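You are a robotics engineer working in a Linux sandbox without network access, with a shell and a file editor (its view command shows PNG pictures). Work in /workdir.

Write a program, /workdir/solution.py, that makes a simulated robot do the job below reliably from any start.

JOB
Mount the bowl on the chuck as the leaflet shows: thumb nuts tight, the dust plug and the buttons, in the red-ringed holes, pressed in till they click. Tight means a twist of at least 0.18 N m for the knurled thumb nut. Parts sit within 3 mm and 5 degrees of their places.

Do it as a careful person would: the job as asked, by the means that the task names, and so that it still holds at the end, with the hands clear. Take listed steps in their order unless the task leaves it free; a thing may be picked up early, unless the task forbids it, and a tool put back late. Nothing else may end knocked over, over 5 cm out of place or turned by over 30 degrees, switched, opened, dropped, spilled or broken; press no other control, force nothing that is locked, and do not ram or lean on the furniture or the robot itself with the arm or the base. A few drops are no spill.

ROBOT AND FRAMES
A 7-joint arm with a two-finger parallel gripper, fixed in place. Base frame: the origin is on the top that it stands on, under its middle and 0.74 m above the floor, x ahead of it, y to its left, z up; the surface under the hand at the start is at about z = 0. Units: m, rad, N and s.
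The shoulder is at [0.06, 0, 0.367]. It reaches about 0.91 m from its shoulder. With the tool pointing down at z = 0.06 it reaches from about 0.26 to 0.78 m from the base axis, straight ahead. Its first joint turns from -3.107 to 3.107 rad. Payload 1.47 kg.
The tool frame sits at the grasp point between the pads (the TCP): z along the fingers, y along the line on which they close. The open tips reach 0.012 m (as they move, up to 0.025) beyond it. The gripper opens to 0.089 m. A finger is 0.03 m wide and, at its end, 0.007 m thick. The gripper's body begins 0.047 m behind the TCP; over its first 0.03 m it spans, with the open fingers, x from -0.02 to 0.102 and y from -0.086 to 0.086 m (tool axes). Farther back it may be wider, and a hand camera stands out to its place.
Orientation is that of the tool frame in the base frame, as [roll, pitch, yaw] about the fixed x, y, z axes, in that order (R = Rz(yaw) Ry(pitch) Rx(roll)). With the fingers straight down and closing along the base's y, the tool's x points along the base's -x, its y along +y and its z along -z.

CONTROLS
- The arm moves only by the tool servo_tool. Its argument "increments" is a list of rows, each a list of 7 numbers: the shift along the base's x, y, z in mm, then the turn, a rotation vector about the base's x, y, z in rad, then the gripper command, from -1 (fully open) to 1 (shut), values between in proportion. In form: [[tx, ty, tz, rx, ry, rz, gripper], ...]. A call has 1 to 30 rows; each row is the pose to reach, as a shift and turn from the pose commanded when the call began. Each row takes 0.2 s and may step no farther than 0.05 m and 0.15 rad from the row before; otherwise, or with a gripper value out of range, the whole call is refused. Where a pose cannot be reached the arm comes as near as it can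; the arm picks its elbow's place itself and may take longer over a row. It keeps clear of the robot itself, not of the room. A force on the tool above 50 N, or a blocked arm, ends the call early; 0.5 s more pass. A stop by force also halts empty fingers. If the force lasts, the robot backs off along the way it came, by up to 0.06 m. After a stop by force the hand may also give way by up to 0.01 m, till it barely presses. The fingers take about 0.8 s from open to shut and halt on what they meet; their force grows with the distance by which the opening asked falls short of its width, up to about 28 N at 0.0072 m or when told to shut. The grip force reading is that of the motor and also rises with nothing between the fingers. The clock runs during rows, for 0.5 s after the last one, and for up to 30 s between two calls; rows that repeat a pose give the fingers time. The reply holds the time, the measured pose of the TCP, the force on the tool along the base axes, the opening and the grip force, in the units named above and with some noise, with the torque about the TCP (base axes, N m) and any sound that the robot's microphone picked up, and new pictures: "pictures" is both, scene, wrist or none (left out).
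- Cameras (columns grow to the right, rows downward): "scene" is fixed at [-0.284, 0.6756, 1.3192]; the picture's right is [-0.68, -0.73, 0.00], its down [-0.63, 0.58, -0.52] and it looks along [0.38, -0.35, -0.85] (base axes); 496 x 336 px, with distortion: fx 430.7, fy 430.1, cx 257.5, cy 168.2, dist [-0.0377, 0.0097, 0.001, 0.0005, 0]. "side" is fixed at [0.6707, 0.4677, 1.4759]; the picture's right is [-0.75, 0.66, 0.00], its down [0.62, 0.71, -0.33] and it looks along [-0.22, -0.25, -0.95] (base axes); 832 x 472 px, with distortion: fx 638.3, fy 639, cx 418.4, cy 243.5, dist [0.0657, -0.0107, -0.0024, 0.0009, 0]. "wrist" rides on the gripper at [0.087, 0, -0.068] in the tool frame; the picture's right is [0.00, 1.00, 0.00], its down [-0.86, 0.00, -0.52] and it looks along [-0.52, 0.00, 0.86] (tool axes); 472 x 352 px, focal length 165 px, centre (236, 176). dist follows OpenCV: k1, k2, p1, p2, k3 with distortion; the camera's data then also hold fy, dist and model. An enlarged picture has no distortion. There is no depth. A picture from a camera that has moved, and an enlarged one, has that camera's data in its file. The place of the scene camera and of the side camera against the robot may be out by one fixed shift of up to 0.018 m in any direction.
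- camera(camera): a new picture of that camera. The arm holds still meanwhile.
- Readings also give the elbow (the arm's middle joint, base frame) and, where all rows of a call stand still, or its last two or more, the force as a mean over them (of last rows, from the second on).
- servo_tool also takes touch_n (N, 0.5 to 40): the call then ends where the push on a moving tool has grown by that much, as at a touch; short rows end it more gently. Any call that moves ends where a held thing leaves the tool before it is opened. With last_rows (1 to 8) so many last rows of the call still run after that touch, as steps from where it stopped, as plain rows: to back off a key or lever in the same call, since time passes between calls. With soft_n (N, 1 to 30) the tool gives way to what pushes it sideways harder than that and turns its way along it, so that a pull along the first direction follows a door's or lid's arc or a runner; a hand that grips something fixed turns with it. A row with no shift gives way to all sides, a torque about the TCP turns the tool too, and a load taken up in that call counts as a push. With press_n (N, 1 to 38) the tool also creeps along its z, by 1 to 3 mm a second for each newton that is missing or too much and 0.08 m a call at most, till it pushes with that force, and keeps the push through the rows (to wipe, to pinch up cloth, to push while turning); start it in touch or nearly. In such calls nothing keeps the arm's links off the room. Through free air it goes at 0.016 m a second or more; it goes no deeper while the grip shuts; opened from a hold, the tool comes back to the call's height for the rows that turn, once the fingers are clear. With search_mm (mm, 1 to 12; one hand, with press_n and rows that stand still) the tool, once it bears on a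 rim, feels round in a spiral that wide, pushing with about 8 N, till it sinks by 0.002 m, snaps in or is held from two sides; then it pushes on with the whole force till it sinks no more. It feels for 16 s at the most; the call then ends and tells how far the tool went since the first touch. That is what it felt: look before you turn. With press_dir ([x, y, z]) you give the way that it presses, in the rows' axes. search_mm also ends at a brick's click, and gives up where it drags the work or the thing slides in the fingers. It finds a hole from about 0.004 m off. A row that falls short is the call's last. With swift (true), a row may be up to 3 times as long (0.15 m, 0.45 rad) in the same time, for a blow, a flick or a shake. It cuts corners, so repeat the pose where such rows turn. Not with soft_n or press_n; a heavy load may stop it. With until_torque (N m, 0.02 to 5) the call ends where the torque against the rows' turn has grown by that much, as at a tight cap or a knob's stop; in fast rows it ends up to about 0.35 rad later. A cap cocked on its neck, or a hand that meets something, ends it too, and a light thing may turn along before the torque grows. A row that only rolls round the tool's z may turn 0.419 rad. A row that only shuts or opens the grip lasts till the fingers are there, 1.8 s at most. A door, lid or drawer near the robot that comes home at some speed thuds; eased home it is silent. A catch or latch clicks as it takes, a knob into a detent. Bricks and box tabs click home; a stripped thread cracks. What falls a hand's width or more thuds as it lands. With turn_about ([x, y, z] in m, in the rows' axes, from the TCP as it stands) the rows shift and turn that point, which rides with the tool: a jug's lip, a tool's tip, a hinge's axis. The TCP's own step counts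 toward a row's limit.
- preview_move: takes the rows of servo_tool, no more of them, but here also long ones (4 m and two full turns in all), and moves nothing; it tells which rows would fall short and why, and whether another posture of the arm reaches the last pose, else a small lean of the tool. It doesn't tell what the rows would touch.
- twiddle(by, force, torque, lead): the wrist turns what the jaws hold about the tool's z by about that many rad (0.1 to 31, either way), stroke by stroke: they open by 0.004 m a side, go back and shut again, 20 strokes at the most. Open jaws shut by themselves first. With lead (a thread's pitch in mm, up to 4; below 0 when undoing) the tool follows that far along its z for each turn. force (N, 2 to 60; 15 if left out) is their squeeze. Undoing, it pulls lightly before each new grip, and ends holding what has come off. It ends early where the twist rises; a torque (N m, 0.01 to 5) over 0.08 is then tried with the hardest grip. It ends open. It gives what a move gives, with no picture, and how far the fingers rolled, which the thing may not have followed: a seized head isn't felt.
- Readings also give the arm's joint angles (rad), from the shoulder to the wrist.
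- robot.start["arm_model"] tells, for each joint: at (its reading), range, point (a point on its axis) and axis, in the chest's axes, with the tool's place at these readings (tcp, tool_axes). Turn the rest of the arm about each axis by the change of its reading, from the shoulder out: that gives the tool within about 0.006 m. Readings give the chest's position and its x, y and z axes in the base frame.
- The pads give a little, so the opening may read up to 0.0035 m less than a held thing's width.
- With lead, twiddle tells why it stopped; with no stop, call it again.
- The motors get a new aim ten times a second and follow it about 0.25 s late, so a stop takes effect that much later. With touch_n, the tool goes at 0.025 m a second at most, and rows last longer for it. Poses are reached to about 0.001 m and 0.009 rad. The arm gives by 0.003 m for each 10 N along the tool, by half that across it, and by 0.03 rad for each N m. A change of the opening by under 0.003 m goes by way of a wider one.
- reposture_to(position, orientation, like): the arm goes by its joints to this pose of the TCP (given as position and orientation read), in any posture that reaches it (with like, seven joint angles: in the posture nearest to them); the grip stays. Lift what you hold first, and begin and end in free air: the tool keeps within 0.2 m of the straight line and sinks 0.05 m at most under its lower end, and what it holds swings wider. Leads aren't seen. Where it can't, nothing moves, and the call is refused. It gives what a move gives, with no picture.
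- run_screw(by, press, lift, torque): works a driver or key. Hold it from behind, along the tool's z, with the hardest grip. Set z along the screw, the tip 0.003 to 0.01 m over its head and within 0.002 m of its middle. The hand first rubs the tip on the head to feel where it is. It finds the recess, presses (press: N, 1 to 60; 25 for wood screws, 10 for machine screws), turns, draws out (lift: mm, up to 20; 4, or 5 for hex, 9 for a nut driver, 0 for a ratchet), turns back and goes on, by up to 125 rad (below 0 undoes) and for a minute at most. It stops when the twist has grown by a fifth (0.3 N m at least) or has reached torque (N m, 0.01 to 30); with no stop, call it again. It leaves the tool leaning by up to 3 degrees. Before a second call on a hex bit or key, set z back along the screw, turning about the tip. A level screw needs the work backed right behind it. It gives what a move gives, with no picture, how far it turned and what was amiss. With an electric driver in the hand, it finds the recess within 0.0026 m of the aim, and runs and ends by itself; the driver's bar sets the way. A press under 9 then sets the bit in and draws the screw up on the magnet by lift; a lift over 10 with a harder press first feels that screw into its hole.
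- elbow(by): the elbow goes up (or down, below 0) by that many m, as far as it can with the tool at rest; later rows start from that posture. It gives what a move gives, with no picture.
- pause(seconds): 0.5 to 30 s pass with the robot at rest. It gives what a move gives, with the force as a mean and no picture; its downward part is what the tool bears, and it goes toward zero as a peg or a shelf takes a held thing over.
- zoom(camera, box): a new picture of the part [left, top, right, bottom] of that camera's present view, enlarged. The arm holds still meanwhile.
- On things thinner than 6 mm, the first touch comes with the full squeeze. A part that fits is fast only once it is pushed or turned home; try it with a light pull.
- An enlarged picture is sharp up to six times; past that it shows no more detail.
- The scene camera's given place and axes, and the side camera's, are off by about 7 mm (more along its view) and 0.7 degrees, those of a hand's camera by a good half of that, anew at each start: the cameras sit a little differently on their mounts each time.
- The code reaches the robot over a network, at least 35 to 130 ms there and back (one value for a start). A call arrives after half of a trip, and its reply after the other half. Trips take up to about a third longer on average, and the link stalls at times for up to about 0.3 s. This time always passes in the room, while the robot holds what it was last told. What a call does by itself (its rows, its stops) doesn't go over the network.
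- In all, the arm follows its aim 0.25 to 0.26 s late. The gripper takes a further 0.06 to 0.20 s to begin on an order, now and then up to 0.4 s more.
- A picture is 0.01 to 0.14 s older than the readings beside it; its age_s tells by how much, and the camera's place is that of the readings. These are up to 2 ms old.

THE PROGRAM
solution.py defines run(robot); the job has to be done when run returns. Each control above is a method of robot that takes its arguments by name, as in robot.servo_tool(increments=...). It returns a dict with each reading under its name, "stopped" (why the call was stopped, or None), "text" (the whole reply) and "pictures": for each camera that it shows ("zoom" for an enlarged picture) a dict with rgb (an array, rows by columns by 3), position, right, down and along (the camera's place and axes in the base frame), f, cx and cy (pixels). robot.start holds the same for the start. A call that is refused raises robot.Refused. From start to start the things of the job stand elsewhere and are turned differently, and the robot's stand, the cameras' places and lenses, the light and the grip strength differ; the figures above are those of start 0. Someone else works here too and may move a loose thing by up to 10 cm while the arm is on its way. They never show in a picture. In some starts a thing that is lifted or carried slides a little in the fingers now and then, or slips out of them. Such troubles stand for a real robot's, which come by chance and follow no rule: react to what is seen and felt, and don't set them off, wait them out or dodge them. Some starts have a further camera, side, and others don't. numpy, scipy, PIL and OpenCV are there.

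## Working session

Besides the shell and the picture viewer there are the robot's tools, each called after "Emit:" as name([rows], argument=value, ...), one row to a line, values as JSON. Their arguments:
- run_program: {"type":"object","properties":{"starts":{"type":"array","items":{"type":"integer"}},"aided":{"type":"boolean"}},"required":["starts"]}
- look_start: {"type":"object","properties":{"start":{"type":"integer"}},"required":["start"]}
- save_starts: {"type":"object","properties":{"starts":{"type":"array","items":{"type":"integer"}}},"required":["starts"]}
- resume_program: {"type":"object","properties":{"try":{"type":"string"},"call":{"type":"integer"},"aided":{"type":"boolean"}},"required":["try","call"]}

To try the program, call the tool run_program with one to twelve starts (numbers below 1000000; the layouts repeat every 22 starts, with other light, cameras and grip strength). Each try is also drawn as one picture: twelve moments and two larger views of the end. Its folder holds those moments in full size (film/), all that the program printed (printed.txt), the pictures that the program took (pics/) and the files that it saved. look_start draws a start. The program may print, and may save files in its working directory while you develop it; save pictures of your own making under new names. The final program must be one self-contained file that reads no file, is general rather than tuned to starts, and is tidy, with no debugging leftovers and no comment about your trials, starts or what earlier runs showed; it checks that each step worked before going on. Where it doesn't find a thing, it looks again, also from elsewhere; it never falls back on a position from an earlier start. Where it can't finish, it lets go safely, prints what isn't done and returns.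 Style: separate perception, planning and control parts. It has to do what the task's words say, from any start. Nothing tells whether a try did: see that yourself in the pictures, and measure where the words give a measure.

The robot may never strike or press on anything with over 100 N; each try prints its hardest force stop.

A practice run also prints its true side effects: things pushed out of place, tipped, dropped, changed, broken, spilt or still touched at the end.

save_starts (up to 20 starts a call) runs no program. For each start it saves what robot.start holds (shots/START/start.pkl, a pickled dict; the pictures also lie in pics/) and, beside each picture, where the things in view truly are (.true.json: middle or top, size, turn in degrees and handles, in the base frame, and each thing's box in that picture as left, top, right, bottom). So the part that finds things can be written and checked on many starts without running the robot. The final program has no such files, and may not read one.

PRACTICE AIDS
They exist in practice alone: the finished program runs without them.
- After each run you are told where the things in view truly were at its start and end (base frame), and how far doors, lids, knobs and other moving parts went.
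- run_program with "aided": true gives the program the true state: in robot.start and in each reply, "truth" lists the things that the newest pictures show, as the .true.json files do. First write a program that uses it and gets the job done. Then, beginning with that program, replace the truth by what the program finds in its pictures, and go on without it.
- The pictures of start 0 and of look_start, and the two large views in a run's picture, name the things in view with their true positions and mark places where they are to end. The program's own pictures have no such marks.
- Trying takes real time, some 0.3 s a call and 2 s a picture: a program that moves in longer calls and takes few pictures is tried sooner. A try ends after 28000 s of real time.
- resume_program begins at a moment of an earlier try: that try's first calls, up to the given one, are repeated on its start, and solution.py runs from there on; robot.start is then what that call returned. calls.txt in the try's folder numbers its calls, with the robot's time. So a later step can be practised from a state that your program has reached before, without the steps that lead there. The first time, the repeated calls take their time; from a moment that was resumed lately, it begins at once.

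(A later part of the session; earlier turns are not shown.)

View /workdir/tmp/m.png

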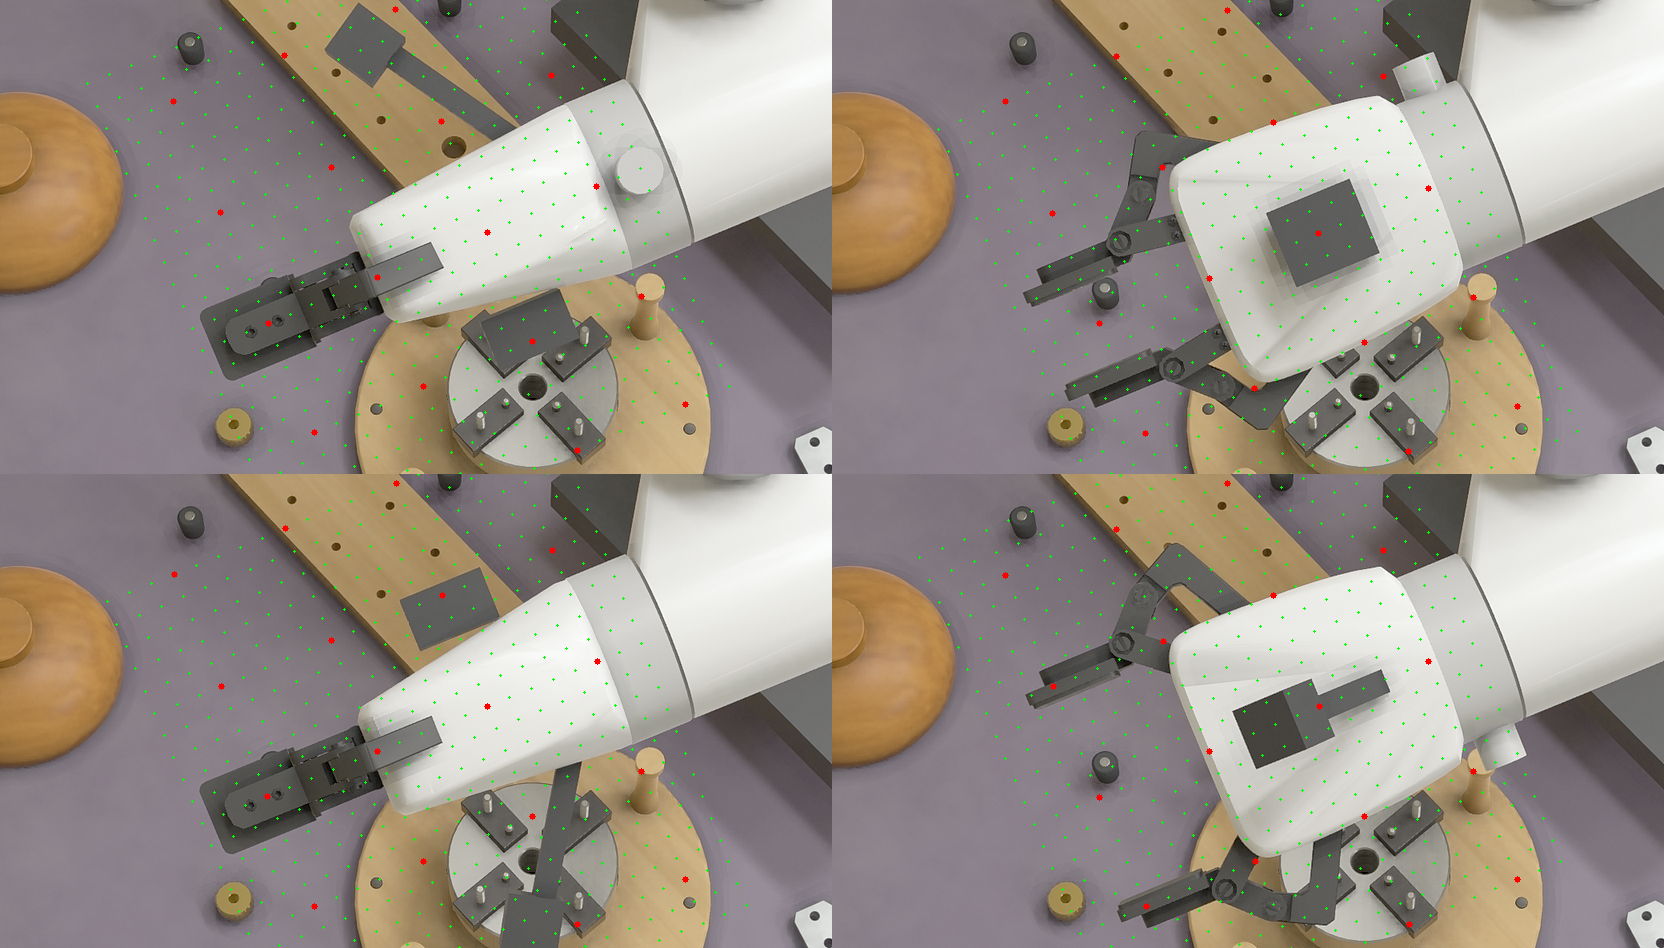

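```bash
cd /workdir && ls && wc -l src/*.py && cat mk.sh && cat src/a_shapes.py
```

```text
ba0.py
ba1.py
col0.py
dev.py
devdrop.py
devh.py
devr.py
devself.py
devx.py
dset.py
exp1.py
exp2.py
exp3.py
explib.py
geo.py
kin0.py
kinv.py
kinv2.py
lay.py
lg.sh
meas1.py
mk.sh
mont.py
mosaic0.py
pics
pics.py
runs
shots
solution.py
src
start0
t1.py
t10.py
t11.py
t12.py
t13.py
t14.py
t15.py
t16.py
t17.py
t18.py
t19.py
t2.py
t20.py
t21.py
t22.py
t23.py
t24.py
t25.py
t26.py
t27.py
t28.py
t29.py
t3.py
t30.py
t31.py
t32.py
t4.py
t5.py
t6.py
t7.py
t8.py
t9.py
t_plan.py
t_table.py
tmp
  316 src/a_shapes.py
  172 src/b_view.py
  274 src/b_view2.py
  225 src/c_plan.py
  283 src/c_plan2.py
  132 src/d_arm.py
  483 src/e_job.py
 1885 total
#!/bin/bash
cd /workdir
if [ "$1" = final ]; then cat src/[a-e]_*.py > solution.py
else cat src/[a-e]_*.py > solution.py; cat devx.py $1 > tmp/x.py; sed '/^#DEVX/{r tmp/x.py
d}' dev.py >> solution.py; fi
python -c "compile(open('solution.py').read(),'s','exec')" && wc -l solution.py; python -m pyflakes solution.py 2>/dev/null | grep -v redefinition | head
"""Mount the bowl on the chuck as the leaflet shows.

The order of work is: dust plug, four jaws, four thumb nuts, eight buttons, bowl.
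The file has four parts: shapes, perception, planning and control.
Poses are 4 x 4 matrices in the base frame; units are m, rad and N.
"""
import collections
import contextlib
import functools
import itertools
from dataclasses import dataclass, replace

import cv2
import numpy as np
from scipy.optimize import least_squares
from scipy.spatial.transform import Rotation

# =============================================================================
# Shapes: poses, solids, and the measures of the robot and of the parts
# =============================================================================

UP = np.array([0.0, 0.0, 1.0])


def pose(position=(0, 0, 0), rotvec=(0, 0, 0)):
    matrix = np.eye(4)
    matrix[:3, :3] = Rotation.from_rotvec(np.array(rotvec, float)).as_matrix()
    matrix[:3, 3] = position
    return matrix


def shift(x=0.0, y=0.0, z=0.0):
    return pose((x, y, z))


def spin(angle):
    return pose(rotvec=(0, 0, angle))


def pitch(angle):
    return pose(rotvec=(0, angle, 0))


def apply(matrix, points):
    return np.asarray(points, float) @ matrix[:3, :3].T + matrix[:3, 3]


def wrap(angle):
    return (angle + np.pi) % (2 * np.pi) - np.pi


def polar(radius, angle):
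    return np.stack([radius * np.cos(angle), radius * np.sin(angle)], -1)


def bearing(vector):
    return np.arctan2(vector[1], vector[0])


def pose_gap(start, goal):
    """Shift and rotation vector, in base axes, that lead from one pose to another."""
    turn = Rotation.from_matrix(goal[:3, :3] @ start[:3, :3].T).as_rotvec()
    return goal[:3, 3] - start[:3, 3], turn


def tool_down(heading, tilt=0.0):
    """Fingers down with the camera's side at `heading`; `tilt` swings the tips that way."""
    return spin(heading) @ pitch(-tilt) @ np.diag([1.0, -1.0, -1.0, 1.0])


def lathe(*profile):
    """Points on the circles of a turned shape, given as (radius, z) pairs."""
    angles = np.linspace(0, 2 * np.pi, 32, endpoint=False)
    return np.vstack([np.c_[polar(radius, angles), np.full(32, z)] for radius, z in profile])


def prism(corners, height):
    return np.array([(x, y, z) for x, y in corners for z in (0, height)])


class Solid:
    """A box (three half sizes) or a cylinder along its z (radius and half length)."""

    def __init__(self, frame, half):
        self.frame, self.half = frame, np.array(half, float)
        self.inverse = np.linalg.inv(frame)
        self.top = frame[2, 3] + np.abs(frame[2, :3]) @ (half if len(half) == 3 else (half[0], *half))

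    def distance(self, points):
        x, y, z = np.abs(self.inverse[:3, :3] @ np.reshape(points, (-1, 3)).T + self.inverse[:3, 3:])
        local = (x, y, z) if len(self.half) == 3 else (np.sqrt(x * x + y * y), z)
        beyond = np.array(local) - self.half[:, None]
        distance = np.sqrt((np.maximum(beyond, 0) ** 2).sum(0)) + np.minimum(beyond.max(0), 0)
        return distance.reshape(np.shape(points)[:-1])

    def outline(self):
        """Points whose convex hull is the solid, close enough together to be clipped."""
        if len(self.half) == 2:
            heights = np.linspace(-self.half[1], self.half[1], int(self.half[1] / 0.02) + 2)
            return apply(self.frame, lathe(*[(self.half[0], z) for z in heights]))
        ticks = [np.linspace(-half, half, int(half / 0.02) + 2) for half in self.half]
        return apply(self.frame, list(itertools.product(*ticks)))


def box(frame, low, high):
    low, high = np.array(low), np.array(high)
    return Solid(frame @ shift(*(low + high) / 2), (high - low) / 2)


def cylinder(frame, radius, bottom, top):
    return Solid(frame @ shift(z=(bottom + top) / 2), (radius, (top - bottom) / 2))


# The robot.
ARM_FOOT = np.array([0.06, 0.0])
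FULL_OPENING = 0.0889
PAD_HALF_WIDTH = 0.015
CAMERA_ON_TOOL = np.array([0.087, 0.0, -0.068])
PINCH = shift(z=0.018)
STAND = [
    box(shift(), (-0.137, -0.131, 0.06), (0.136, 0.216, 0.10)),
    cylinder(shift(), 0.125, 0.0, 0.06),
    cylinder(shift(*ARM_FOOT), 0.064, 0.10, 0.13),
    cylinder(shift(*ARM_FOOT), 0.052, 0.10, 0.28),
    cylinder(shift(-0.105, 0.18), 0.04, 0.10, 0.13),
    cylinder(shift(-0.105, 0.18), 0.023, 0.10, 0.82),
    cylinder(shift(-0.095, 0.18), 0.07, 0.80, 0.93),
]
# Balls that cover the arm when it points straight up: link, x, y, z, radius.
ARM_BALLS = np.array([
    (0, 0.06, 0, 0.30, 0.05), (0, 0.06, 0, 0.367, 0.056),
    (1, 0.06, 0.08, 0.367, 0.055), (1, 0.06, 0.08, 0.43, 0.05), (1, 0.06, 0.06, 0.485, 0.05),
    (1, 0.06, 0.01, 0.52, 0.05), (1, 0.06, 0, 0.57, 0.047),
    (2, 0.075, 0.01, 0.61, 0.05), (2, 0.1125, 0.025, 0.66, 0.052),
    (3, 0.1125, -0.075, 0.66, 0.056), (3, 0.08, -0.08, 0.71, 0.052),
    (3, 0.045, -0.055, 0.755, 0.05), (3, 0.035, 0, 0.785, 0.045), (3, 0.035, 0, 0.83, 0.043),
    (4, 0.035, -0.01, 0.875, 0.04), (4, 0.035, -0.04, 0.915, 0.035),
    (4, 0.035, -0.055, 0.96, 0.035), (4, 0.035, -0.04, 1.0, 0.047),
    (5, 0.035, 0.02, 1.0, 0.05), (5, -0.041, 0, 0.99, 0.05), (5, -0.041, 0, 1.05, 0.047),
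    (6, -0.041, 0, 1.09, 0.045),
])


def tip_reach(opening):
    """How far the fingertips stand beyond the TCP at this opening."""
    return 0.055 * np.sqrt(1 - ((opening - 0.018) / 0.11) ** 2) - 0.0299


def hand_balls(opening):
    """Balls (x, y, z, radius) that cover the gripper and its camera, in the tool frame."""
    tip, balls = tip_reach(opening), []
    for side in (-1, 1):
        for back, thick in ((0, 0.007), (0.008, 0.007), (0.016, 0.012), (0.026, 0.013), (0.038, 0.014)):
            for x, y in itertools.product(np.linspace(-PAD_HALF_WIDTH, PAD_HALF_WIDTH, 4), (0, thick)):
                balls.append((x, side * (opening / 2 + y), tip - back, 0))
        balls.append((0, side * (opening / 2 + 0.014), tip - 0.048, 0.015))
        balls.append((0, side * (opening / 2 + 0.028), tip - 0.064, 0.016))
        balls.append((0, side * (opening / 4 + 0.034), tip / 2 - 0.075, 0.017))
        balls.append((0, side * 0.02, -0.067, 0.022))
        balls.append((0, side * 0.022, -0.10, 0.034))
    balls += [(0, 0, -0.13, 0.04), (0.055, 0, -0.11, 0.022)]
    balls += [(x, y, z, 0.014) for x, z in ((0.075, -0.066), (0.094, -0.08), (0.085, -0.095))
              for y in (-0.011, 0.011)]
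    return np.array(balls)


def hand_pieces(opening):
    """Convex sets of points that cover what the hand camera sees of the gripper."""
    balls, cube = hand_balls(opening), np.array(list(itertools.product((-1, 1), repeat=3)))
    corners = balls[:, None, :3] + np.maximum(0.85 * balls[:, None, 3:], 0.0015) * cube
    fingers = [corners[(balls[:, 3] == 0) & (side * balls[:, 1] > 0)].reshape(-1, 3) for side in (-1, 1)]
    return fingers + list(corners[(balls[:, 3] > 0) & (balls[:, 0] == 0)])


# The chuck, about its middle on the table, with x along a slide.
BOARD_RADIUS, BOARD_TOP = 0.125, 0.016
SCREW_CIRCLE, SCREW_HEAD = 0.110, 0.004
CHUCK_FACE, SLIDE_TOP, JAW_TOP = 0.080, 0.088, 0.098
PIN_AT, STUD_AT, STUD_TOP = 0.024, 0.046, 0.110


def chuck_solids(frame):
    """The chuck without any of the loose parts."""
    solids = [cylinder(frame, BOARD_RADIUS, 0, BOARD_TOP), cylinder(frame, 0.058, 0, CHUCK_FACE)]
    for quarter in range(4):
        slide = frame @ spin(quarter * np.pi / 2)
        solids += [box(slide, (0.017, -0.011, 0.07), (0.063, 0.011, SLIDE_TOP)),
                   cylinder(slide @ shift(STUD_AT), 0.004, SLIDE_TOP, STUD_TOP),
                   cylinder(slide @ shift(0.108), 0.011, 0, SLIDE_TOP)]
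    return solids


LEAFLET_WIDTH = 0.45


def leaflet_solids(frame):
    """The tent card; its frame lies in the middle of the front foot, with x leading into it."""
    half = LEAFLET_WIDTH / 2 + 0.01
    return [box(frame @ pitch(0.55), (0, -half, 0), (0.06, half, 0.32)),
            box(frame, (0.11, -half, 0), (0.22, half, 0.17))]


@dataclass(eq=False)
class Kind:
    """A sort of loose thing. Its frame has z up as it is to be mounted, and z = 0 at its foot."""

    name: str
    count: int
    surface: str
    pieces: list                  # convex sets of points
    width: float = 0.0            # between the fingers
    tips_at: float = 0.0          # height of the fingertips in the grasp
    leans: tuple = (0.0,)         # tilts of the tool with which it can be mounted
    is_round: bool = True
    topples: bool = False
    taper: float = 0.0            # slope of its side
    clicks: bool = False
    lead_in: float = 0.0          # how far over its seat it first meets the chuck

    @property
    def height(self):
        return max(piece[:, 2].max() for piece in self.pieces)

    @property
    def radius(self):
        return max(np.linalg.norm(piece[:, :2], axis=1).max() for piece in self.pieces)

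    def rest(self, stance):
        """Its pose over the spot where it rests; lying, its top points along x."""
        if stance == "upright":
            return shift()
        if stance == "inverted":
            return shift(z=self.height) @ pitch(np.pi)
        lying = pitch(np.pi / 2 - self.taper) @ shift(z=-self.pieces[-1][:, 2].mean())
        return shift(z=-apply(lying, self.pieces[-1])[:, 2].min()) @ lying

    def solids(self, frame):
        if self.is_round:
            return [cylinder(frame, piece[:, 0].max(), piece[:, 2].min(), piece[:, 2].max())
                    for piece in self.pieces]
        return [box(frame, piece.min(0), piece.max(0)) for piece in self.pieces]


# A jaw's frame lies at the middle of its outline, with x from the tongue outward.
JAW_AT = 0.069
JAW_HOLES = np.r_[[(PIN_AT, 0), (STUD_AT, 0)],
                  [polar(radius, side * np.pi / 8) for radius in (0.0895, 0.0735, 0.1055) for side in (-1, 1)]]
JAW_HOLES = np.c_[JAW_HOLES - (JAW_AT, 0), np.full(8, 0.010)]
RED_HOLES = JAW_HOLES[2:4]
JAW_TONGUE = np.array([(0.016, -0.011), (0.02, -0.015), (0.06, -0.015), (0.06, 0.015), (0.02, 0.015), (0.016, 0.011)])
JAW_PLATE = np.r_[[(0.06, 0.0436), (0.06, -0.0436)], polar(0.122, np.radians(np.arange(-36, 37, 9)))]

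PLUG_STEM, BUTTON_PIN, BUTTON_CAP, THREAD_PITCH = 0.012, 0.009, 0.0037, 0.0015
HOLE_RADIUS, RING_RADIUS, NUT_BORE, NUT_FOOT = 0.0033, 0.00625, 0.0036, 0.007
LEANS = (0.0, 0.2, -0.2, 0.35, -0.35, 0.5)
PLUG = Kind("dust plug", 1, "red", width=0.025, tips_at=0.025, leans=LEANS, topples=True, clicks=True, lead_in=PLUG_STEM, pieces=[
    lathe((0.0075, 0), (0.0088, 0.002), (0.0088, 0.012)), lathe((0.0125, 0.012), (0.0125, 0.040))])
JAW = Kind("jaw", 4, "steel", width=0.030, tips_at=0.002, leans=LEANS[:5], is_round=False, lead_in=STUD_TOP - SLIDE_TOP, pieces=[
    prism(JAW_TONGUE - (JAW_AT, 0), 0.010), prism(JAW_PLATE - (JAW_AT, 0), 0.010)])
NUT = Kind("thumb nut", 4, "brass", width=0.026, tips_at=0.007, topples=True, lead_in=STUD_TOP - JAW_TOP, pieces=[
    lathe((NUT_FOOT, 0), (0.0127, 0.0055)), lathe((0.0127, 0.0055), (0.0127, 0.017), (0.012, 0.018))])
BUTTON = Kind("button", 8, "black", width=0.0185, tips_at=0.0135, leans=LEANS, topples=True, taper=0.05, clicks=True, lead_in=BUTTON_PIN, pieces=[
    lathe((0.002, 0), (0.003, 0.001), (0.003, 0.009)),
    lathe((0.0086, 0.009), (0.0088, 0.012), (0.0095, 0.0265), (0.008, 0.029))])
BOWL = Kind("bowl", 1, "cherry", width=0.050, tips_at=0.0605, leans=LEANS, lead_in=0.02, pieces=[
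    lathe((0.078, 0), (0.0772, 0.015), (0.0705, 0.03)), lathe((0.0705, 0.03), (0.055, 0.046)),
    lathe((0.055, 0.046), (0.025, 0.059)), lathe((0.025, 0.059), (0.025, 0.070))])
PEG_BOARD = Kind("peg board", 1, "wood", is_round=False, pieces=[
    prism(itertools.product((-0.128, 0.128), (-0.048, 0.048)), 0.018)])
PARTS = (PLUG, JAW, NUT, BUTTON, BOWL)
KINDS = (*PARTS, PEG_BOARD)


@dataclass(eq=False)
class Thing:
    """A loose thing as last seen: the spot where it rests, and how."""

    kind: Kind
    spot: np.ndarray
    stance: str = "upright"
    blur: float = 1.0             # size of a pixel at the thing, in the picture that placed it
    askew: bool = False           # leaning on its cone
    failures: int = 0
    moves: int = 0                # how often it was put elsewhere without being turned

    @property
    def frame(self):
        return self.spot @ self.kind.rest(self.stance)

    @property
    def heading(self):
        return bearing(self.spot[:, 0])

    @property
    def middle(self):
        return apply(self.frame, (0, 0, self.kind.height / 2))

    def adopt(self, sighting):
        self.spot, self.stance, self.blur, self.askew = sighting.spot, sighting.stance, sighting.blur, sighting.askew

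    def pieces(self):
        return [apply(self.frame, piece) for piece in self.kind.pieces]

    def solids(self):
        return self.kind.solids(self.frame)


def seats_on(chuck):
    """Every part where it belongs on the chuck, in the leaflet's order."""
    slides = [chuck @ spin(quarter * np.pi / 2) for quarter in range(4)]
    jaws = [slide @ shift(JAW_AT, 0, SLIDE_TOP) for slide in slides]
    return ([Thing(PLUG, chuck @ shift(z=CHUCK_FACE - PLUG_STEM))]
            + [Thing(JAW, jaw) for jaw in jaws]
            + [Thing(NUT, slide @ shift(STUD_AT, 0, JAW_TOP)) for slide in slides]
            + [Thing(BUTTON, jaw @ shift(*hole - BUTTON_PIN * UP)) for jaw in jaws for hole in RED_HOLES]
            + [Thing(BOWL, chuck @ shift(z=JAW_TOP))])
```

```bash
cd /workdir && cat src/c_plan.py
```

```text
# =============================================================================
# Planning: postures, clearances, routes and grasps
# =============================================================================

class Chain:
    """Forward and inverse kinematics of the arm, for many postures at once."""

    ROLL_JOINTS = [0, 2, 4, 6]

    def __init__(self, start):
        model, chest = start["arm_model"], np.array(start["chest position"])
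        self.low, self.high = np.array(model["range"]).T
        self._describe(np.array(model["axis"]), np.array(model["point"]) + chest)
        tool = shift(*(model["tcp"] + chest))
        tool[:3, :3] = Rotation.from_matrix(np.array(model["tool_axes"]).T).as_matrix()
        upright = self.links(-np.array([model["at"]]))[0]
        self._describe(np.einsum("jab,jb->ja", upright[:, :3, :3], self.axes),
                       np.array([apply(link, point) for link, point in zip(upright, self.points)]))
        self.tool = upright[-1] @ tool

    def _describe(self, axes, points):
        self.axes, self.points = axes / np.linalg.norm(axes, axis=1, keepdims=True), points
        self.cross = np.cross(np.eye(3), self.axes[:, None])

    def links(self, postures):
        """The motion of each link away from the upright posture: (postures, 7, 4, 4)."""
        angle = postures[:, :, None, None]
        turn = np.eye(3) + np.sin(angle) * self.cross + (1 - np.cos(angle)) * (self.cross @ self.cross)
        motion = np.zeros((len(postures), 7, 4, 4))
        motion[..., :3, :3], motion[..., 3, 3] = turn, 1
        motion[..., :3, 3] = self.points - np.einsum("njab,jb->nja", turn, self.points)
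        for joint in range(1, 7):
            motion[:, joint] = motion[:, joint - 1] @ motion[:, joint]
        return motion

    def tool_poses(self, postures):
        return self.links(np.atleast_2d(postures))[:, -1] @ self.tool

    def solve(self, goals, seeds):
        """The postures next to the seeds that reach the goal poses, and which of them do."""
        postures = np.array(seeds, float)
        goals = np.broadcast_to(goals, (len(postures), 4, 4))
        busy = np.arange(len(postures))
        for _ in range(45):
            links = self.links(postures[busy])
            tool = links[:, -1] @ self.tool
            turn = Rotation.from_matrix(goals[busy, :3, :3] @ tool[:, :3, :3].transpose(0, 2, 1))
            error = np.hstack([goals[busy, :3, 3] - tool[:, :3, 3], 0.3 * turn.as_rotvec()])
            axes = np.einsum("njab,jb->nja", links[..., :3, :3], self.axes)
            points = np.einsum("njab,jb->nja", links[..., :3, :3], self.points) + links[..., :3, 3]
            jacobian = np.concatenate([np.cross(axes, tool[:, None, :3, 3] - points), 0.3 * axes], -1)
            gram = jacobian.transpose(0, 2, 1) @ jacobian + 2e-4 * np.eye(6)
            step = (jacobian @ np.linalg.solve(gram, error[..., None]))[..., 0]
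            postures[busy] += step / np.maximum(1, np.abs(step).max(1, keepdims=True) / 0.5)
            busy = busy[np.abs(error).max(1) > 2e-4]
            if not len(busy):
                break
        reached = np.ones(len(postures), bool)
        reached[busy] = False
        return postures, reached

    def room_to_limits(self, postures):
        return np.minimum(postures - self.low, self.high - postures).min(-1)

    def postures_for(self, goals, unusual):
        """Postures within the joint ranges that reach the goals, and the goal of each.

        The usual posture has the elbow over the line to the hand and the wrist not turned over."""
        each = 48 if unusual else 1
        owners = np.repeat(np.arange(len(goals)), each)
        goals = np.asarray(goals)[owners]
        wrist = (goals[:, :2, 3] - 0.25 * goals[:, :2, 2] - ARM_FOOT).T
        lean = 2.2 * (np.linalg.norm(wrist, axis=0) - 0.4)
        seeds = np.zeros((len(goals), 7))
        seeds[:, 0], seeds[:, 1], seeds[:, 3], seeds[:, 5] = bearing(wrist), lean, 2 - np.maximum(lean, 0), 1
        if unusual:
            seeds += np.random.default_rng(0).uniform(-1, 1, seeds.shape) * (1.6, 1.0, 1.5, 0.5, 3.1, 0, 0)
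            seeds[:, 5] = np.cos(seeds[:, 4])
        offset = self.tool_poses(seeds)[:, :3, :3].transpose(0, 2, 1) @ goals[:, :3, :3]
        seeds[:, 6] = np.arctan2(offset[:, 1, 0] - offset[:, 0, 1], offset[:, 0, 0] + offset[:, 1, 1])
        postures, reached = self.solve(goals, seeds)
        postures[:, self.ROLL_JOINTS] = wrap(postures[:, self.ROLL_JOINTS])
        keep = reached & (self.room_to_limits(postures) > 0.06) & (np.abs(postures[:, 2]) < 2)
        return postures[keep], owners[keep]


def carried(tools, balls):
    """The centres of balls that ride on the tool, for each of its poses."""
    return balls[:, :3] @ tools[:, :3, :3].transpose(0, 2, 1) + tools[:, None, :3, 3]


def lowest(tools, balls):
    return (carried(tools, balls)[..., 2] - balls[:, 3]).min(1)


class Space:
    """The solids of the room, and the room that they leave to the hand and the arm."""

    FAR = 0.03

    def __init__(self, chain, solids, walls):
        self.chain, self.solids, self.walls = chain, solids, walls
        self.links = ARM_BALLS[:, 0].astype(int)

    def _gaps(self, centres, radii, solids):
        """Per row of balls, the least distance to the solids and the walls, up to FAR."""
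        gaps = np.full(len(centres), self.FAR)
        middle = centres.mean(1)
        extent = (np.sqrt(((centres - middle[:, None]) ** 2) @ np.ones(3)) + radii).max(1) + self.FAR
        bottom = (centres[..., 2] - radii).min(1) - self.FAR
        for solid in solids:
            near = np.nonzero((solid.distance(middle) < extent) & (solid.top > bottom))[0]
            if len(near):
                gaps[near] = np.minimum(gaps[near], (solid.distance(centres[near]) - radii).min(1))
        for normal, offset in self.walls:
            gaps = np.minimum(gaps, (offset - centres[..., :2] @ normal - radii).min(1))
        return gaps

    def hand_gaps(self, tools, balls):
        """Clearance of balls that ride on the tool from all but the table."""
        return self._gaps(carried(tools, balls), balls[:, 3], self.solids + STAND)

    def arm_gaps(self, postures, balls):
        """Clearance of the arm's links from the room, the stand and the arm itself."""
        links = self.chain.links(postures)
        motion, radii = links[:, self.links], ARM_BALLS[:, 4]
        centres = np.einsum("nkab,kb->nka", motion[..., :3, :3], ARM_BALLS[:, 1:4]) + motion[..., :3, 3]
        moving, inner, outer = self.links >= 1, self.links <= 1, self.links >= 4
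        gaps = self._gaps(centres[:, moving], radii[moving] + 0.01, self.solids)
        gaps = np.minimum(gaps, self._gaps(centres[:, moving], radii[moving], STAND[:3] + STAND[4:]))
        gaps = np.minimum(gaps, self._gaps(centres[:, outer], radii[outer], STAND[3:4]))
        gaps = np.minimum(gaps, (centres[..., 2] - radii).min(1) - 0.005)
        tools, coarse = links[:, -1] @ self.chain.tool, balls[balls[:, 3] > 0]
        ends, sizes = np.concatenate([centres[:, outer], carried(tools, coarse)], 1), np.r_[radii[outer], coarse[:, 3]]
        apart = np.linalg.norm(ends[:, :, None] - centres[:, None, inner], axis=-1)
        return np.minimum(gaps, (apart - sizes[:, None] - radii[inner]).min((1, 2)))

    def gaps(self, postures, balls):
        """Clearance of the whole robot, with what it holds."""
        tools = self.chain.tool_poses(postures)
        return np.min([self.hand_gaps(tools, balls), lowest(tools, balls), self.arm_gaps(postures, balls)], 0)


class Router:
    """Finds a way through joint space that keeps the robot clear and the hand low."""

    MARGIN = 0.022
    CEILING = 0.5
    LEVERS = np.array([0.6, 0.6, 0.45, 0.5, 0.3, 0.3, 0.13])

    def __init__(self, space, balls, start, goal):
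        self.space, self.chain, self.balls = space, space.chain, balls
        self.ends = np.array([start, goal])
        self.end_gaps = space.gaps(self.ends, balls)

    @classmethod
    def length(cls, first, second):
        return np.linalg.norm((first - second) * cls.LEVERS, axis=-1)

    def is_free(self, first, second):
        """Whether the straight way keeps the margin, which may shrink to that of the route's ends."""
        postures = np.linspace(first, second, int(self.length(first, second) / 0.015) + 2)
        if self.chain.tool_poses(postures)[1:-1, 2, 3].max(initial=0) > self.CEILING:
            return False
        asked = self.end_gaps - 0.002 + 0.1 * self.length(postures[:, None], self.ends)
        asked = np.minimum(self.MARGIN, asked.min(1))
        return all((self.space.gaps(postures[part], self.balls) >= asked[part]).all()
                   for part in (slice(None, None, -5), slice(None)))

    def find(self):
        """The postures to pass, the goal last; None where there is no way."""
        start, goal = self.ends
        if self.is_free(start, goal):
            return self._split([start, goal])
        drawn_in = [np.array([end[0], -0.45, 0, 2.5, 0, np.pi - 2.05, end[6]]) for end in self.ends]
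        for middle, level in itertools.product(([], drawn_in), (0.16, 0.22, 0.3, 0.37)):
            tools = self.chain.tool_poses(self.ends)
            tools[:, 2, 3] = np.maximum(tools[:, 2, 3], level)
            raised, reached = self.chain.solve(tools, self.ends)
            usable = reached & (self.chain.room_to_limits(raised) > 0.02)
            first, last = np.where(usable[:, None], raised, self.ends)
            route = [start, first, *middle, last, goal]
            if all(self.is_free(*leg) for leg in zip(route, route[1:])):
                return self._split(self._shorten(route))
        route = self._grow_trees()
        return route and self._split(self._shorten(route))

    def _shorten(self, route):
        if len(route) <= 2:
            return route
        ahead = next((i for i in range(len(route) - 1, 1, -1) if self.is_free(route[0], route[i])), 1)
        return [route[0]] + self._shorten(route[ahead:])

    def _split(self, route):
        """The route after its start, in legs on which the tool keeps near the straight line."""
        stops = []
        for first, second in zip(route, route[1:]):
            way = self.chain.tool_poses(np.linspace(first, second, 9))[:, :3, 3]
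            stray = np.linalg.norm(way - np.linspace(way[0], way[-1], 9), axis=1).max()
            if stray > 0.12 or way[:, 2].min() < min(way[0, 2], way[-1, 2]) - 0.03:
                stops += self._split([first, (first + second) / 2, second])
            else:
                stops.append(second)
        return stops

    def _grow_trees(self):
        """Grows random trees from both ends till they meet."""
        random = np.random.default_rng(0)
        trees = [[[end]] for end in self.ends]
        for attempt in range(700):
            own, other = trees[attempt % 2], trees[1 - attempt % 2]
            aim = self.ends[0] + random.random() * (self.ends[1] - self.ends[0])
            aim = aim + random.normal(0, 0.3 + attempt / 700, 7)
            aim = np.clip(aim, self.chain.low + 0.06, self.chain.high - 0.06)
            branch = min(own, key=lambda path: self.length(path[-1], aim))
            aim = branch[-1] + (aim - branch[-1]) * min(1, 0.25 / self.length(branch[-1], aim))
            if self.is_free(branch[-1], aim):
                own.append(branch + [aim])
                meeting = min(other, key=lambda path: self.length(path[-1], aim))
                if self.is_free(aim, meeting[-1]):
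                    route = own[-1] + meeting[::-1]
                    return route if attempt % 2 == 0 else route[::-1]
        return None
```

```bash
cd /workdir && cat src/c_plan2.py
```

```text
TIP_CLEARANCE = 0.0025
TONGUE_SITE = shift(0.0415 - JAW_AT)
WING_WIDTH = 0.061
WING_SITES = [shift(0.0905 - JAW_AT, y) @ spin(turn) for y in (-0.033, 0.033) for turn in (np.pi / 2, -np.pi / 2)]


@dataclass(eq=False)
class Hold:
    """A way to hold a part: the tool's pose in the part's frame, and what the part can do from there."""

    kind: Kind
    tool: np.ndarray
    width: float
    cost: float
    ends: str = "seated"          # or the stance in which it is put back on the table

    def balls(self):
        """Balls that cover the shut hand and the part, in the tool frame."""
        points = np.vstack([piece[::4 if self.kind.is_round else 1] for piece in self.kind.pieces])
        points = apply(np.linalg.inv(self.tool), np.vstack([points, (points + np.roll(points, 2, 0)) / 2]))
        return np.vstack([hand_balls(self.width), np.c_[points, np.full(len(points), 0.0005)]])


def holding_pose(kind, width, lean, rests):
    """The tool's pose in a part's frame, as deep as leaves the fingertips clear of what the part rests on.

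    Rests, the present one first, count in quarter turns from upright: 1 and -1 are lying, 2 is inverted."""
    turned, tip = tool_down(0, lean), tip_reach(width)
    corners = apply(turned, [(-PAD_HALF_WIDTH, 0, tip), (PAD_HALF_WIDTH, 0, tip)])
    tilt = wrap(lean - rests[0] * np.pi / 2)
    pinch = apply(turned, (-0.008 * np.clip(tilt / 0.6, -1, 1) * kind.is_round, 0, tip - 0.008))
    x, z = -pinch[0], kind.pieces[-1][:, 2].mean() - pinch[2]
    if 0 in rests:
        z = (TIP_CLEARANCE if any(rests) else kind.tips_at) - corners[:, 2].min()
    if 2 in rests:
        z = kind.height - TIP_CLEARANCE - corners[:, 2].max()
    for side in {1, -1} & set(rests):
        x = side * (kind.radius - TIP_CLEARANCE - (side * corners[:, 0]).max())
    return shift(x, 0, z) @ turned


def holds_to_mount(kind):
    """Holds on an upright part with which it can go to its seat. A jaw is held by its tongue."""
    sites = [(TONGUE_SITE, 0), (TONGUE_SITE @ spin(np.pi), 1.5)] if kind is JAW else [(shift(), 0)]
    return [Hold(kind, site @ holding_pose(kind, kind.width, lean, [0]), kind.width, cost + 2 * abs(lean))
            for site, cost in sites for lean in kind.leans]


def holds_to_turn(kind, stance):
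    """Holds with which a fallen part can be put down a quarter turn nearer to upright."""
    if stance == "upright":
        return []
    ends, steep, flat = ("upright", [1, 0], [-1, 0]) if stance == "lying" else ("lying", [2, 1], [2, -1])
    return [Hold(kind, holding_pose(kind, kind.width, tilt + rest * np.pi / 2, rests), kind.width, cost, ends)
            for tilt in (-0.27, -0.35) for rests, rest, cost in ((steep, steep[0], 0), (flat, flat[1], 1.5))]


def holds_to_move(kind, stance):
    """Holds with which a part can be put elsewhere on the table as it stands."""
    if kind is JAW:
        return [replace(hold, cost=4 + hold.cost / 3, ends=stance) for hold in holds_to_mount(kind)] + [
            Hold(kind, site @ holding_pose(kind, WING_WIDTH, lean, [0]), WING_WIDTH, 5 + 2 * abs(lean), stance)
            for site in WING_SITES for lean in (0, 0.25, -0.25)]
    holds = []
    for rest in {"upright": [0], "lying": [1, -1], "inverted": [2]}[stance]:
        for tilt in (-0.3, 0, 0.25, 0.5, 0.7, 0.9, 1.05, 1.2):
            tool = holding_pose(kind, kind.width, tilt + rest * np.pi / 2, [rest])
            for off in (0, 0.008, -0.008) if abs(tilt) < 0.4 and kind.topples else (0,):
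                aside = shift(z=off) if stance == "lying" else shift(off)
                holds.append(Hold(kind, aside @ tool, kind.width, 4 + abs(tilt) + 60 * abs(off), stance))
    if stance == "lying":
        middle = apply(kind.rest(stance), (0, 0, kind.height / 2))
        endwise = shift(middle[0], 0, tip_reach(kind.height) + TIP_CLEARANCE) @ tool_down(np.pi / 2)
        holds.append(Hold(kind, np.linalg.inv(kind.rest(stance)) @ endwise, kind.height, 6, stance))
    return holds


@dataclass(eq=False)
class Way:
    """Poses that the tool passes in straight lines: in from free air, to the goal in the middle, and out again."""

    poses: np.ndarray
    cost: float
    hold: Hold = None
    opening: float = FULL_OPENING
    thing: Thing = None           # the part as it stands at the goal
    posture: np.ndarray = None    # at the first pose


def aimed_at(target, heading, tilt, ray, distance):
    """The tool's pose at which its camera sees the target so far off, `ray` away from the fingers' direction."""
    sight = distance * np.array([-np.sin(ray), 0, np.cos(ray)])
    return shift(*target) @ tool_down(heading, tilt) @ shift(*-(CAMERA_ON_TOOL + sight))


class Planner:
    """Chooses viewpoints, holds and ways that keep the robot clear of the scene."""

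    FLOOR = 0.075                 # routes stay above this, as loose things may have been moved
    HOVER, HOVER_ON_CHUCK = 0.10, 0.145
    SHOVE = 0.035

    def __init__(self, chain, scene):
        self.chain, self.scene = chain, scene

    def space(self, without=None, floor=False):
        solids = self.scene.solids(without) + [cylinder(shift(), 1.5, 0, self.FLOOR)] * floor
        return Space(self.chain, solids, self.scene.table.walls())

    def route(self, start, goal, balls):
        return Router(self.space(floor=True), balls, start, goal).find()

    def followable(self, ways, posture, balls, without=None):
        """The ways that the arm can follow, each with a posture to begin in; the best first."""
        if not ways:
            return []
        space, ways = self.space(without), sorted(ways, key=lambda way: way.cost)
        poses = np.array([way.poses for way in ways])
        usual, unusual = self.chain.postures_for(poses[:, 0], False), self.chain.postures_for(poses[:40, 0], True)
        near, reached = self.chain.solve(poses[:40, 0], np.tile(posture, (len(poses[:40]), 1)))
        firsts = np.vstack([usual[0], unusual[0], near[reached]])
        owners = np.concatenate([usual[1], unusual[1], np.nonzero(reached)[0]])
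        if not len(firsts):
            return []
        postures, gaps, room = firsts, np.inf, np.inf
        for step in range(poses.shape[1]):
            postures, reached = self.chain.solve(poses[owners, step], postures)
            gaps = np.minimum(gaps, np.where(reached, space.arm_gaps(postures, balls), -1))
            room = np.minimum(room, np.minimum(self.chain.room_to_limits(postures), postures[:, 3] - 0.45))
        costs = np.array([way.cost for way in ways])[owners] + 0.6 * Router.length(firsts, posture)
        costs += 50 * np.maximum(0.025 - gaps, 0) + 4 * np.maximum(0.3 - room, 0)
        costs += 0.5 * np.abs(firsts[:, 2]) + 0.3 * np.abs(firsts[:, 4])
        wrist_room = np.array([0.0 if way.hold is None or way.hold.kind is not NUT or way.hold.ends != "seated"
                               else 1.0 for way in ways])[owners]
        costs += wrist_room * 2 * np.maximum(np.abs(firsts[:, 6]) - 1.2, 0)
        order = [index for index in np.argsort(costs) if gaps[index] > 0.003 and room[index] > 0.06]
        return [replace(ways[owners[index]], cost=costs[index], posture=firsts[index]) for index in order]

    def viewpoints(self, target, distance, posture, without=None, unlike=None):
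        """Poses from which the hand camera sees a point: from above, or from another side than `unlike`."""
        choices = np.array(list(itertools.product(
            np.radians(np.arange(0, 360, 24)), (0, 0.35, 0.7, 1.0), (0.03, 0.5), distance + np.array([0, 0.08, 0.2]))))
        tools = np.array([aimed_at(target, *choice) for choice in choices])
        _, tilts, rays, distances = choices.T
        sights = (target - (tools @ np.r_[CAMERA_ON_TOOL, 1])[:, :3]) / distances[:, None]
        costs = 5 * (distances - distance) + 0.3 * tilts + np.abs(tilts - rays) * (1.5 if unlike is None else 0.3)
        if unlike is not None:
            costs += 6 * np.maximum(0.55 - np.arccos(np.clip(sights @ unlike, -1, 1)), 0)
        along = np.linspace(0.02, distance, 20)
        lines = target - along[:, None] * sights[:, None]
        beside = np.min([solid.distance(lines) for solid in self.scene.solids(without) + STAND], (0, 2))
        costs += 150 * np.maximum(0.02 - beside, 0)
        balls = hand_balls(FULL_OPENING)
        gaps = self.space(floor=True).hand_gaps(tools, balls)
        ways = [Way(tool[None], cost) for tool, cost, gap, free in zip(tools, costs, gaps, beside)
                if gap > 0.015 and free > 0]
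        return self.followable(ways, posture, balls)

    def _legs(self, space, goals, balls, sidesteps, height):
        """For each goal, the roomiest way up to free air by one of the sidesteps.

        Gives the ways' poses, their room at the goal and at their tightest, and their costs."""
        options = []
        for sidestep in sidesteps:
            near, hover = goals.copy(), goals.copy()
            near[:, :3, 3] += sidestep
            hover[:, :3, 3] = near[:, :3, 3] + np.maximum(height - lowest(near, balls), 0.005)[:, None] * UP
            passed = np.concatenate([np.linspace(goals, near, 7), np.linspace(near, hover, 6)[1:]])
            gaps = space.hand_gaps(passed.reshape(-1, 4, 4), balls).reshape(len(passed), -1)
            costs = 200 * np.maximum(0.012 - gaps.min(0), 0) + 10 * np.linalg.norm((near - goals)[:, :2, 3], axis=1)
            options.append((np.stack([goals, near, hover], 1), gaps[0], gaps.min(0), costs))
        best = np.argmin([costs for *_, costs in options], 0), np.arange(len(goals))
        return [np.array(column)[best] for column in zip(*options)]

    def _ways(self, thing, hold, purpose):
        """The ways to a part's place with this hold: to "take" it, to "leave" it there, or to "seat" it."""
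        space = self.space(thing)
        turns = [0] if not thing.kind.is_round else [0, np.pi] if thing.stance == "lying" else np.radians(np.arange(0, 360, 15))
        goals = np.array([thing.frame @ spin(turn) @ hold.tool for turn in turns])
        hand = hand_balls(hold.width + 0.007)
        goals = goals[(space.hand_gaps(goals, hand) > 0.001) & (lowest(goals, hand[hand[:, 3] > 0]) > 0.003)
                      & (goals[:, 2, 2] < -0.2)]
        if not len(goals):
            return []
        outward = np.r_[polar(1, bearing(thing.spot[:2, 3])), 0.3]
        backs = (0.04, 0.08) if purpose == "take" else ()
        height = self.HOVER_ON_CHUCK if purpose == "seat" else self.HOVER
        loaded, at_goal, tightest, loaded_costs = self._legs(
            space, goals, hold.balls(), [0.04 * UP] + [back * outward for back in backs], height)
        can_carry = tightest > np.minimum(at_goal, 0.002) - 0.001
        if purpose == "seat":
            loaded_costs, can_carry = 0, True
        ways = {}
        for spare, narrow in ((0.016, 0.0), (0.007, 0.7)):
            opening = hold.width + spare
            empty, _, tightest, costs = self._legs(
                space, goals, hand_balls(opening), [0.04 * UP] + [-back * goals[:, :3, 2] for back in backs], height)
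            costs += hold.cost + narrow + 0.3 * loaded_costs
            inward, away = (empty, loaded) if purpose == "take" else (loaded, empty)
            for index in np.nonzero((tightest > 0.001) & can_carry)[0]:
                if index not in ways or costs[index] < ways[index].cost:
                    ways[index] = Way(np.concatenate([inward[index, :0:-1], away[index]]), costs[index], hold, opening, thing)
        return list(ways.values())

    def _best_ways(self, things, holds, purpose, posture):
        ways = [way for thing in things for hold in holds for way in self._ways(thing, hold, purpose)]
        return self.followable(ways, posture, hand_balls(holds[0].width + 0.016), things[0]) if ways else []

    def free_spots(self, thing):
        """Places in easy reach with much room round them, the best first and well apart."""
        points = self.scene.table.points[::4, ::4].reshape(-1, 3)
        radius = np.linalg.norm(points[:, :2] - ARM_FOOT, axis=1)
        usable = (self.scene.table.inside(points) > 0.12) & (radius > 0.3) & (radius < 0.68)
        points, radius = points[usable], radius[usable]
        room = np.min([solid.distance(points + 0.01 * UP) for solid in self.scene.solids(thing) + STAND], 0)
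        room -= thing.kind.radius
        costs = 30 * np.maximum(0.09 - room, 0) + 4 * np.abs(radius - 0.45)
        costs += np.linalg.norm(points - thing.spot[:3, 3], axis=1) + 10 * (room < 0.02)
        costs += 3 * (np.linalg.norm(points - thing.spot[:3, 3], axis=1) < 0.03) * (thing.failures > 0)
        spots = []
        for _ in range(4):
            spots.append(points[costs.argmin()])
            costs[np.linalg.norm(points - spots[-1], axis=1) < 0.09] = np.inf
        return spots

    def put_down(self, thing, hold, posture):
        """Ways to put a held part on a free spot of the table."""
        turns = [0] if hold.kind.is_round and hold.ends != "lying" else np.radians(np.arange(-125, 126, 25))
        for spot in self.free_spots(thing):
            outward = shift(*spot) @ spin(bearing(spot[:2] - ARM_FOOT))
            places = [Thing(hold.kind, outward @ spin(turn), hold.ends) for turn in turns]
            ways = self._best_ways(places, [hold], "leave", posture)
            if ways:
                return ways
        return []

    def seat(self, seat, holds, posture):
        return self._best_ways([seat], holds, "seat", posture)

    def take(self, thing, seat, posture):
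        """Ways to take a part: straight to its seat if that is easy, else to stand better on the table."""
        holds = holds_to_turn(thing.kind, thing.stance)
        if seat is not None and thing.stance == "upright":
            costs = {}
            for way in self.seat(seat, holds_to_mount(thing.kind), posture):
                costs.setdefault(way.hold, way.cost)
            holds = [replace(hold, cost=cost - min(costs.values())) for hold, cost in costs.items()]
        ways = self._best_ways([thing], holds, "take", posture)
        if not ways or (ways[0].cost > 5 and not thing.moves):
            ways += self._best_ways([thing], holds_to_move(thing.kind, thing.stance), "take", posture)
        return sorted(ways, key=lambda way: way.cost)

    def shoves(self, thing, posture):
        """Ways to push a hemmed-in part toward more room with the shut fingertips."""
        space, balls, points = self.space(thing), hand_balls(0), np.vstack(thing.pieces())
        part = np.c_[points[::3], np.zeros(len(points[::3]))]
        ways = []
        for heading in np.radians(np.arange(0, 360, 15)):
            course = shift(*thing.middle[:2]) @ spin(heading)
            stroke = self.SHOVE * course[:3, 0]
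            room = space.hand_gaps(np.array([shift(*share * stroke) for share in np.linspace(0, 1, 6)]), part)
            if room.min() < min(room[0], 0.001) - 0.001 or self.scene.table.inside(thing.middle + stroke) < 0.04:
                continue
            behind = apply(np.linalg.inv(course), points)[:, 0].min() - 0.013
            for aside, side, tilt in itertools.product((0, -0.007, 0.007, -0.013, 0.013), (-1, 1), (0, 0.3, 0.6, 0.9)):
                tool = tool_down(side * np.pi / 2, tilt)
                tips = apply(tool, (0, 0, tip_reach(0)))
                start = course @ shift(behind, aside - tips[1], TIP_CLEARANCE - lowest(tool[None], balls)[0]) @ tool
                cost = 100 * (Space.FAR - room[-1]) + 40 * abs(aside) + 0.5 * tilt
                ways.append(Way(np.array([start, shift(*stroke + 0.005 * course[:3, 0]) @ start]), cost, opening=0.0))
        strokes = np.array([np.linspace(*way.poses, 6) for way in ways]).reshape(-1, 4, 4)
        ways = [way for way, gaps in zip(ways, space.hand_gaps(strokes, balls).reshape(-1, 6)) if gaps.min() > 0.0015]
        if not ways:
            return []
        ends = np.array([way.poses for way in ways]).reshape(-1, 4, 4)
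        legs, _, tightest, costs = self._legs(space, ends, balls, [0.04 * UP, -0.06 * ends[:, :3, 2]], self.HOVER)
        return self.followable([
            replace(way, poses=np.concatenate([inward[::-1], away]), cost=way.cost + 0.3 * cost.sum())
            for way, (inward, away), gaps, cost in zip(
                ways, legs.reshape(-1, 2, 3, 4, 4), tightest.reshape(-1, 2), costs.reshape(-1, 2))
            if gaps.min() > 0.001], posture, balls, thing)
```

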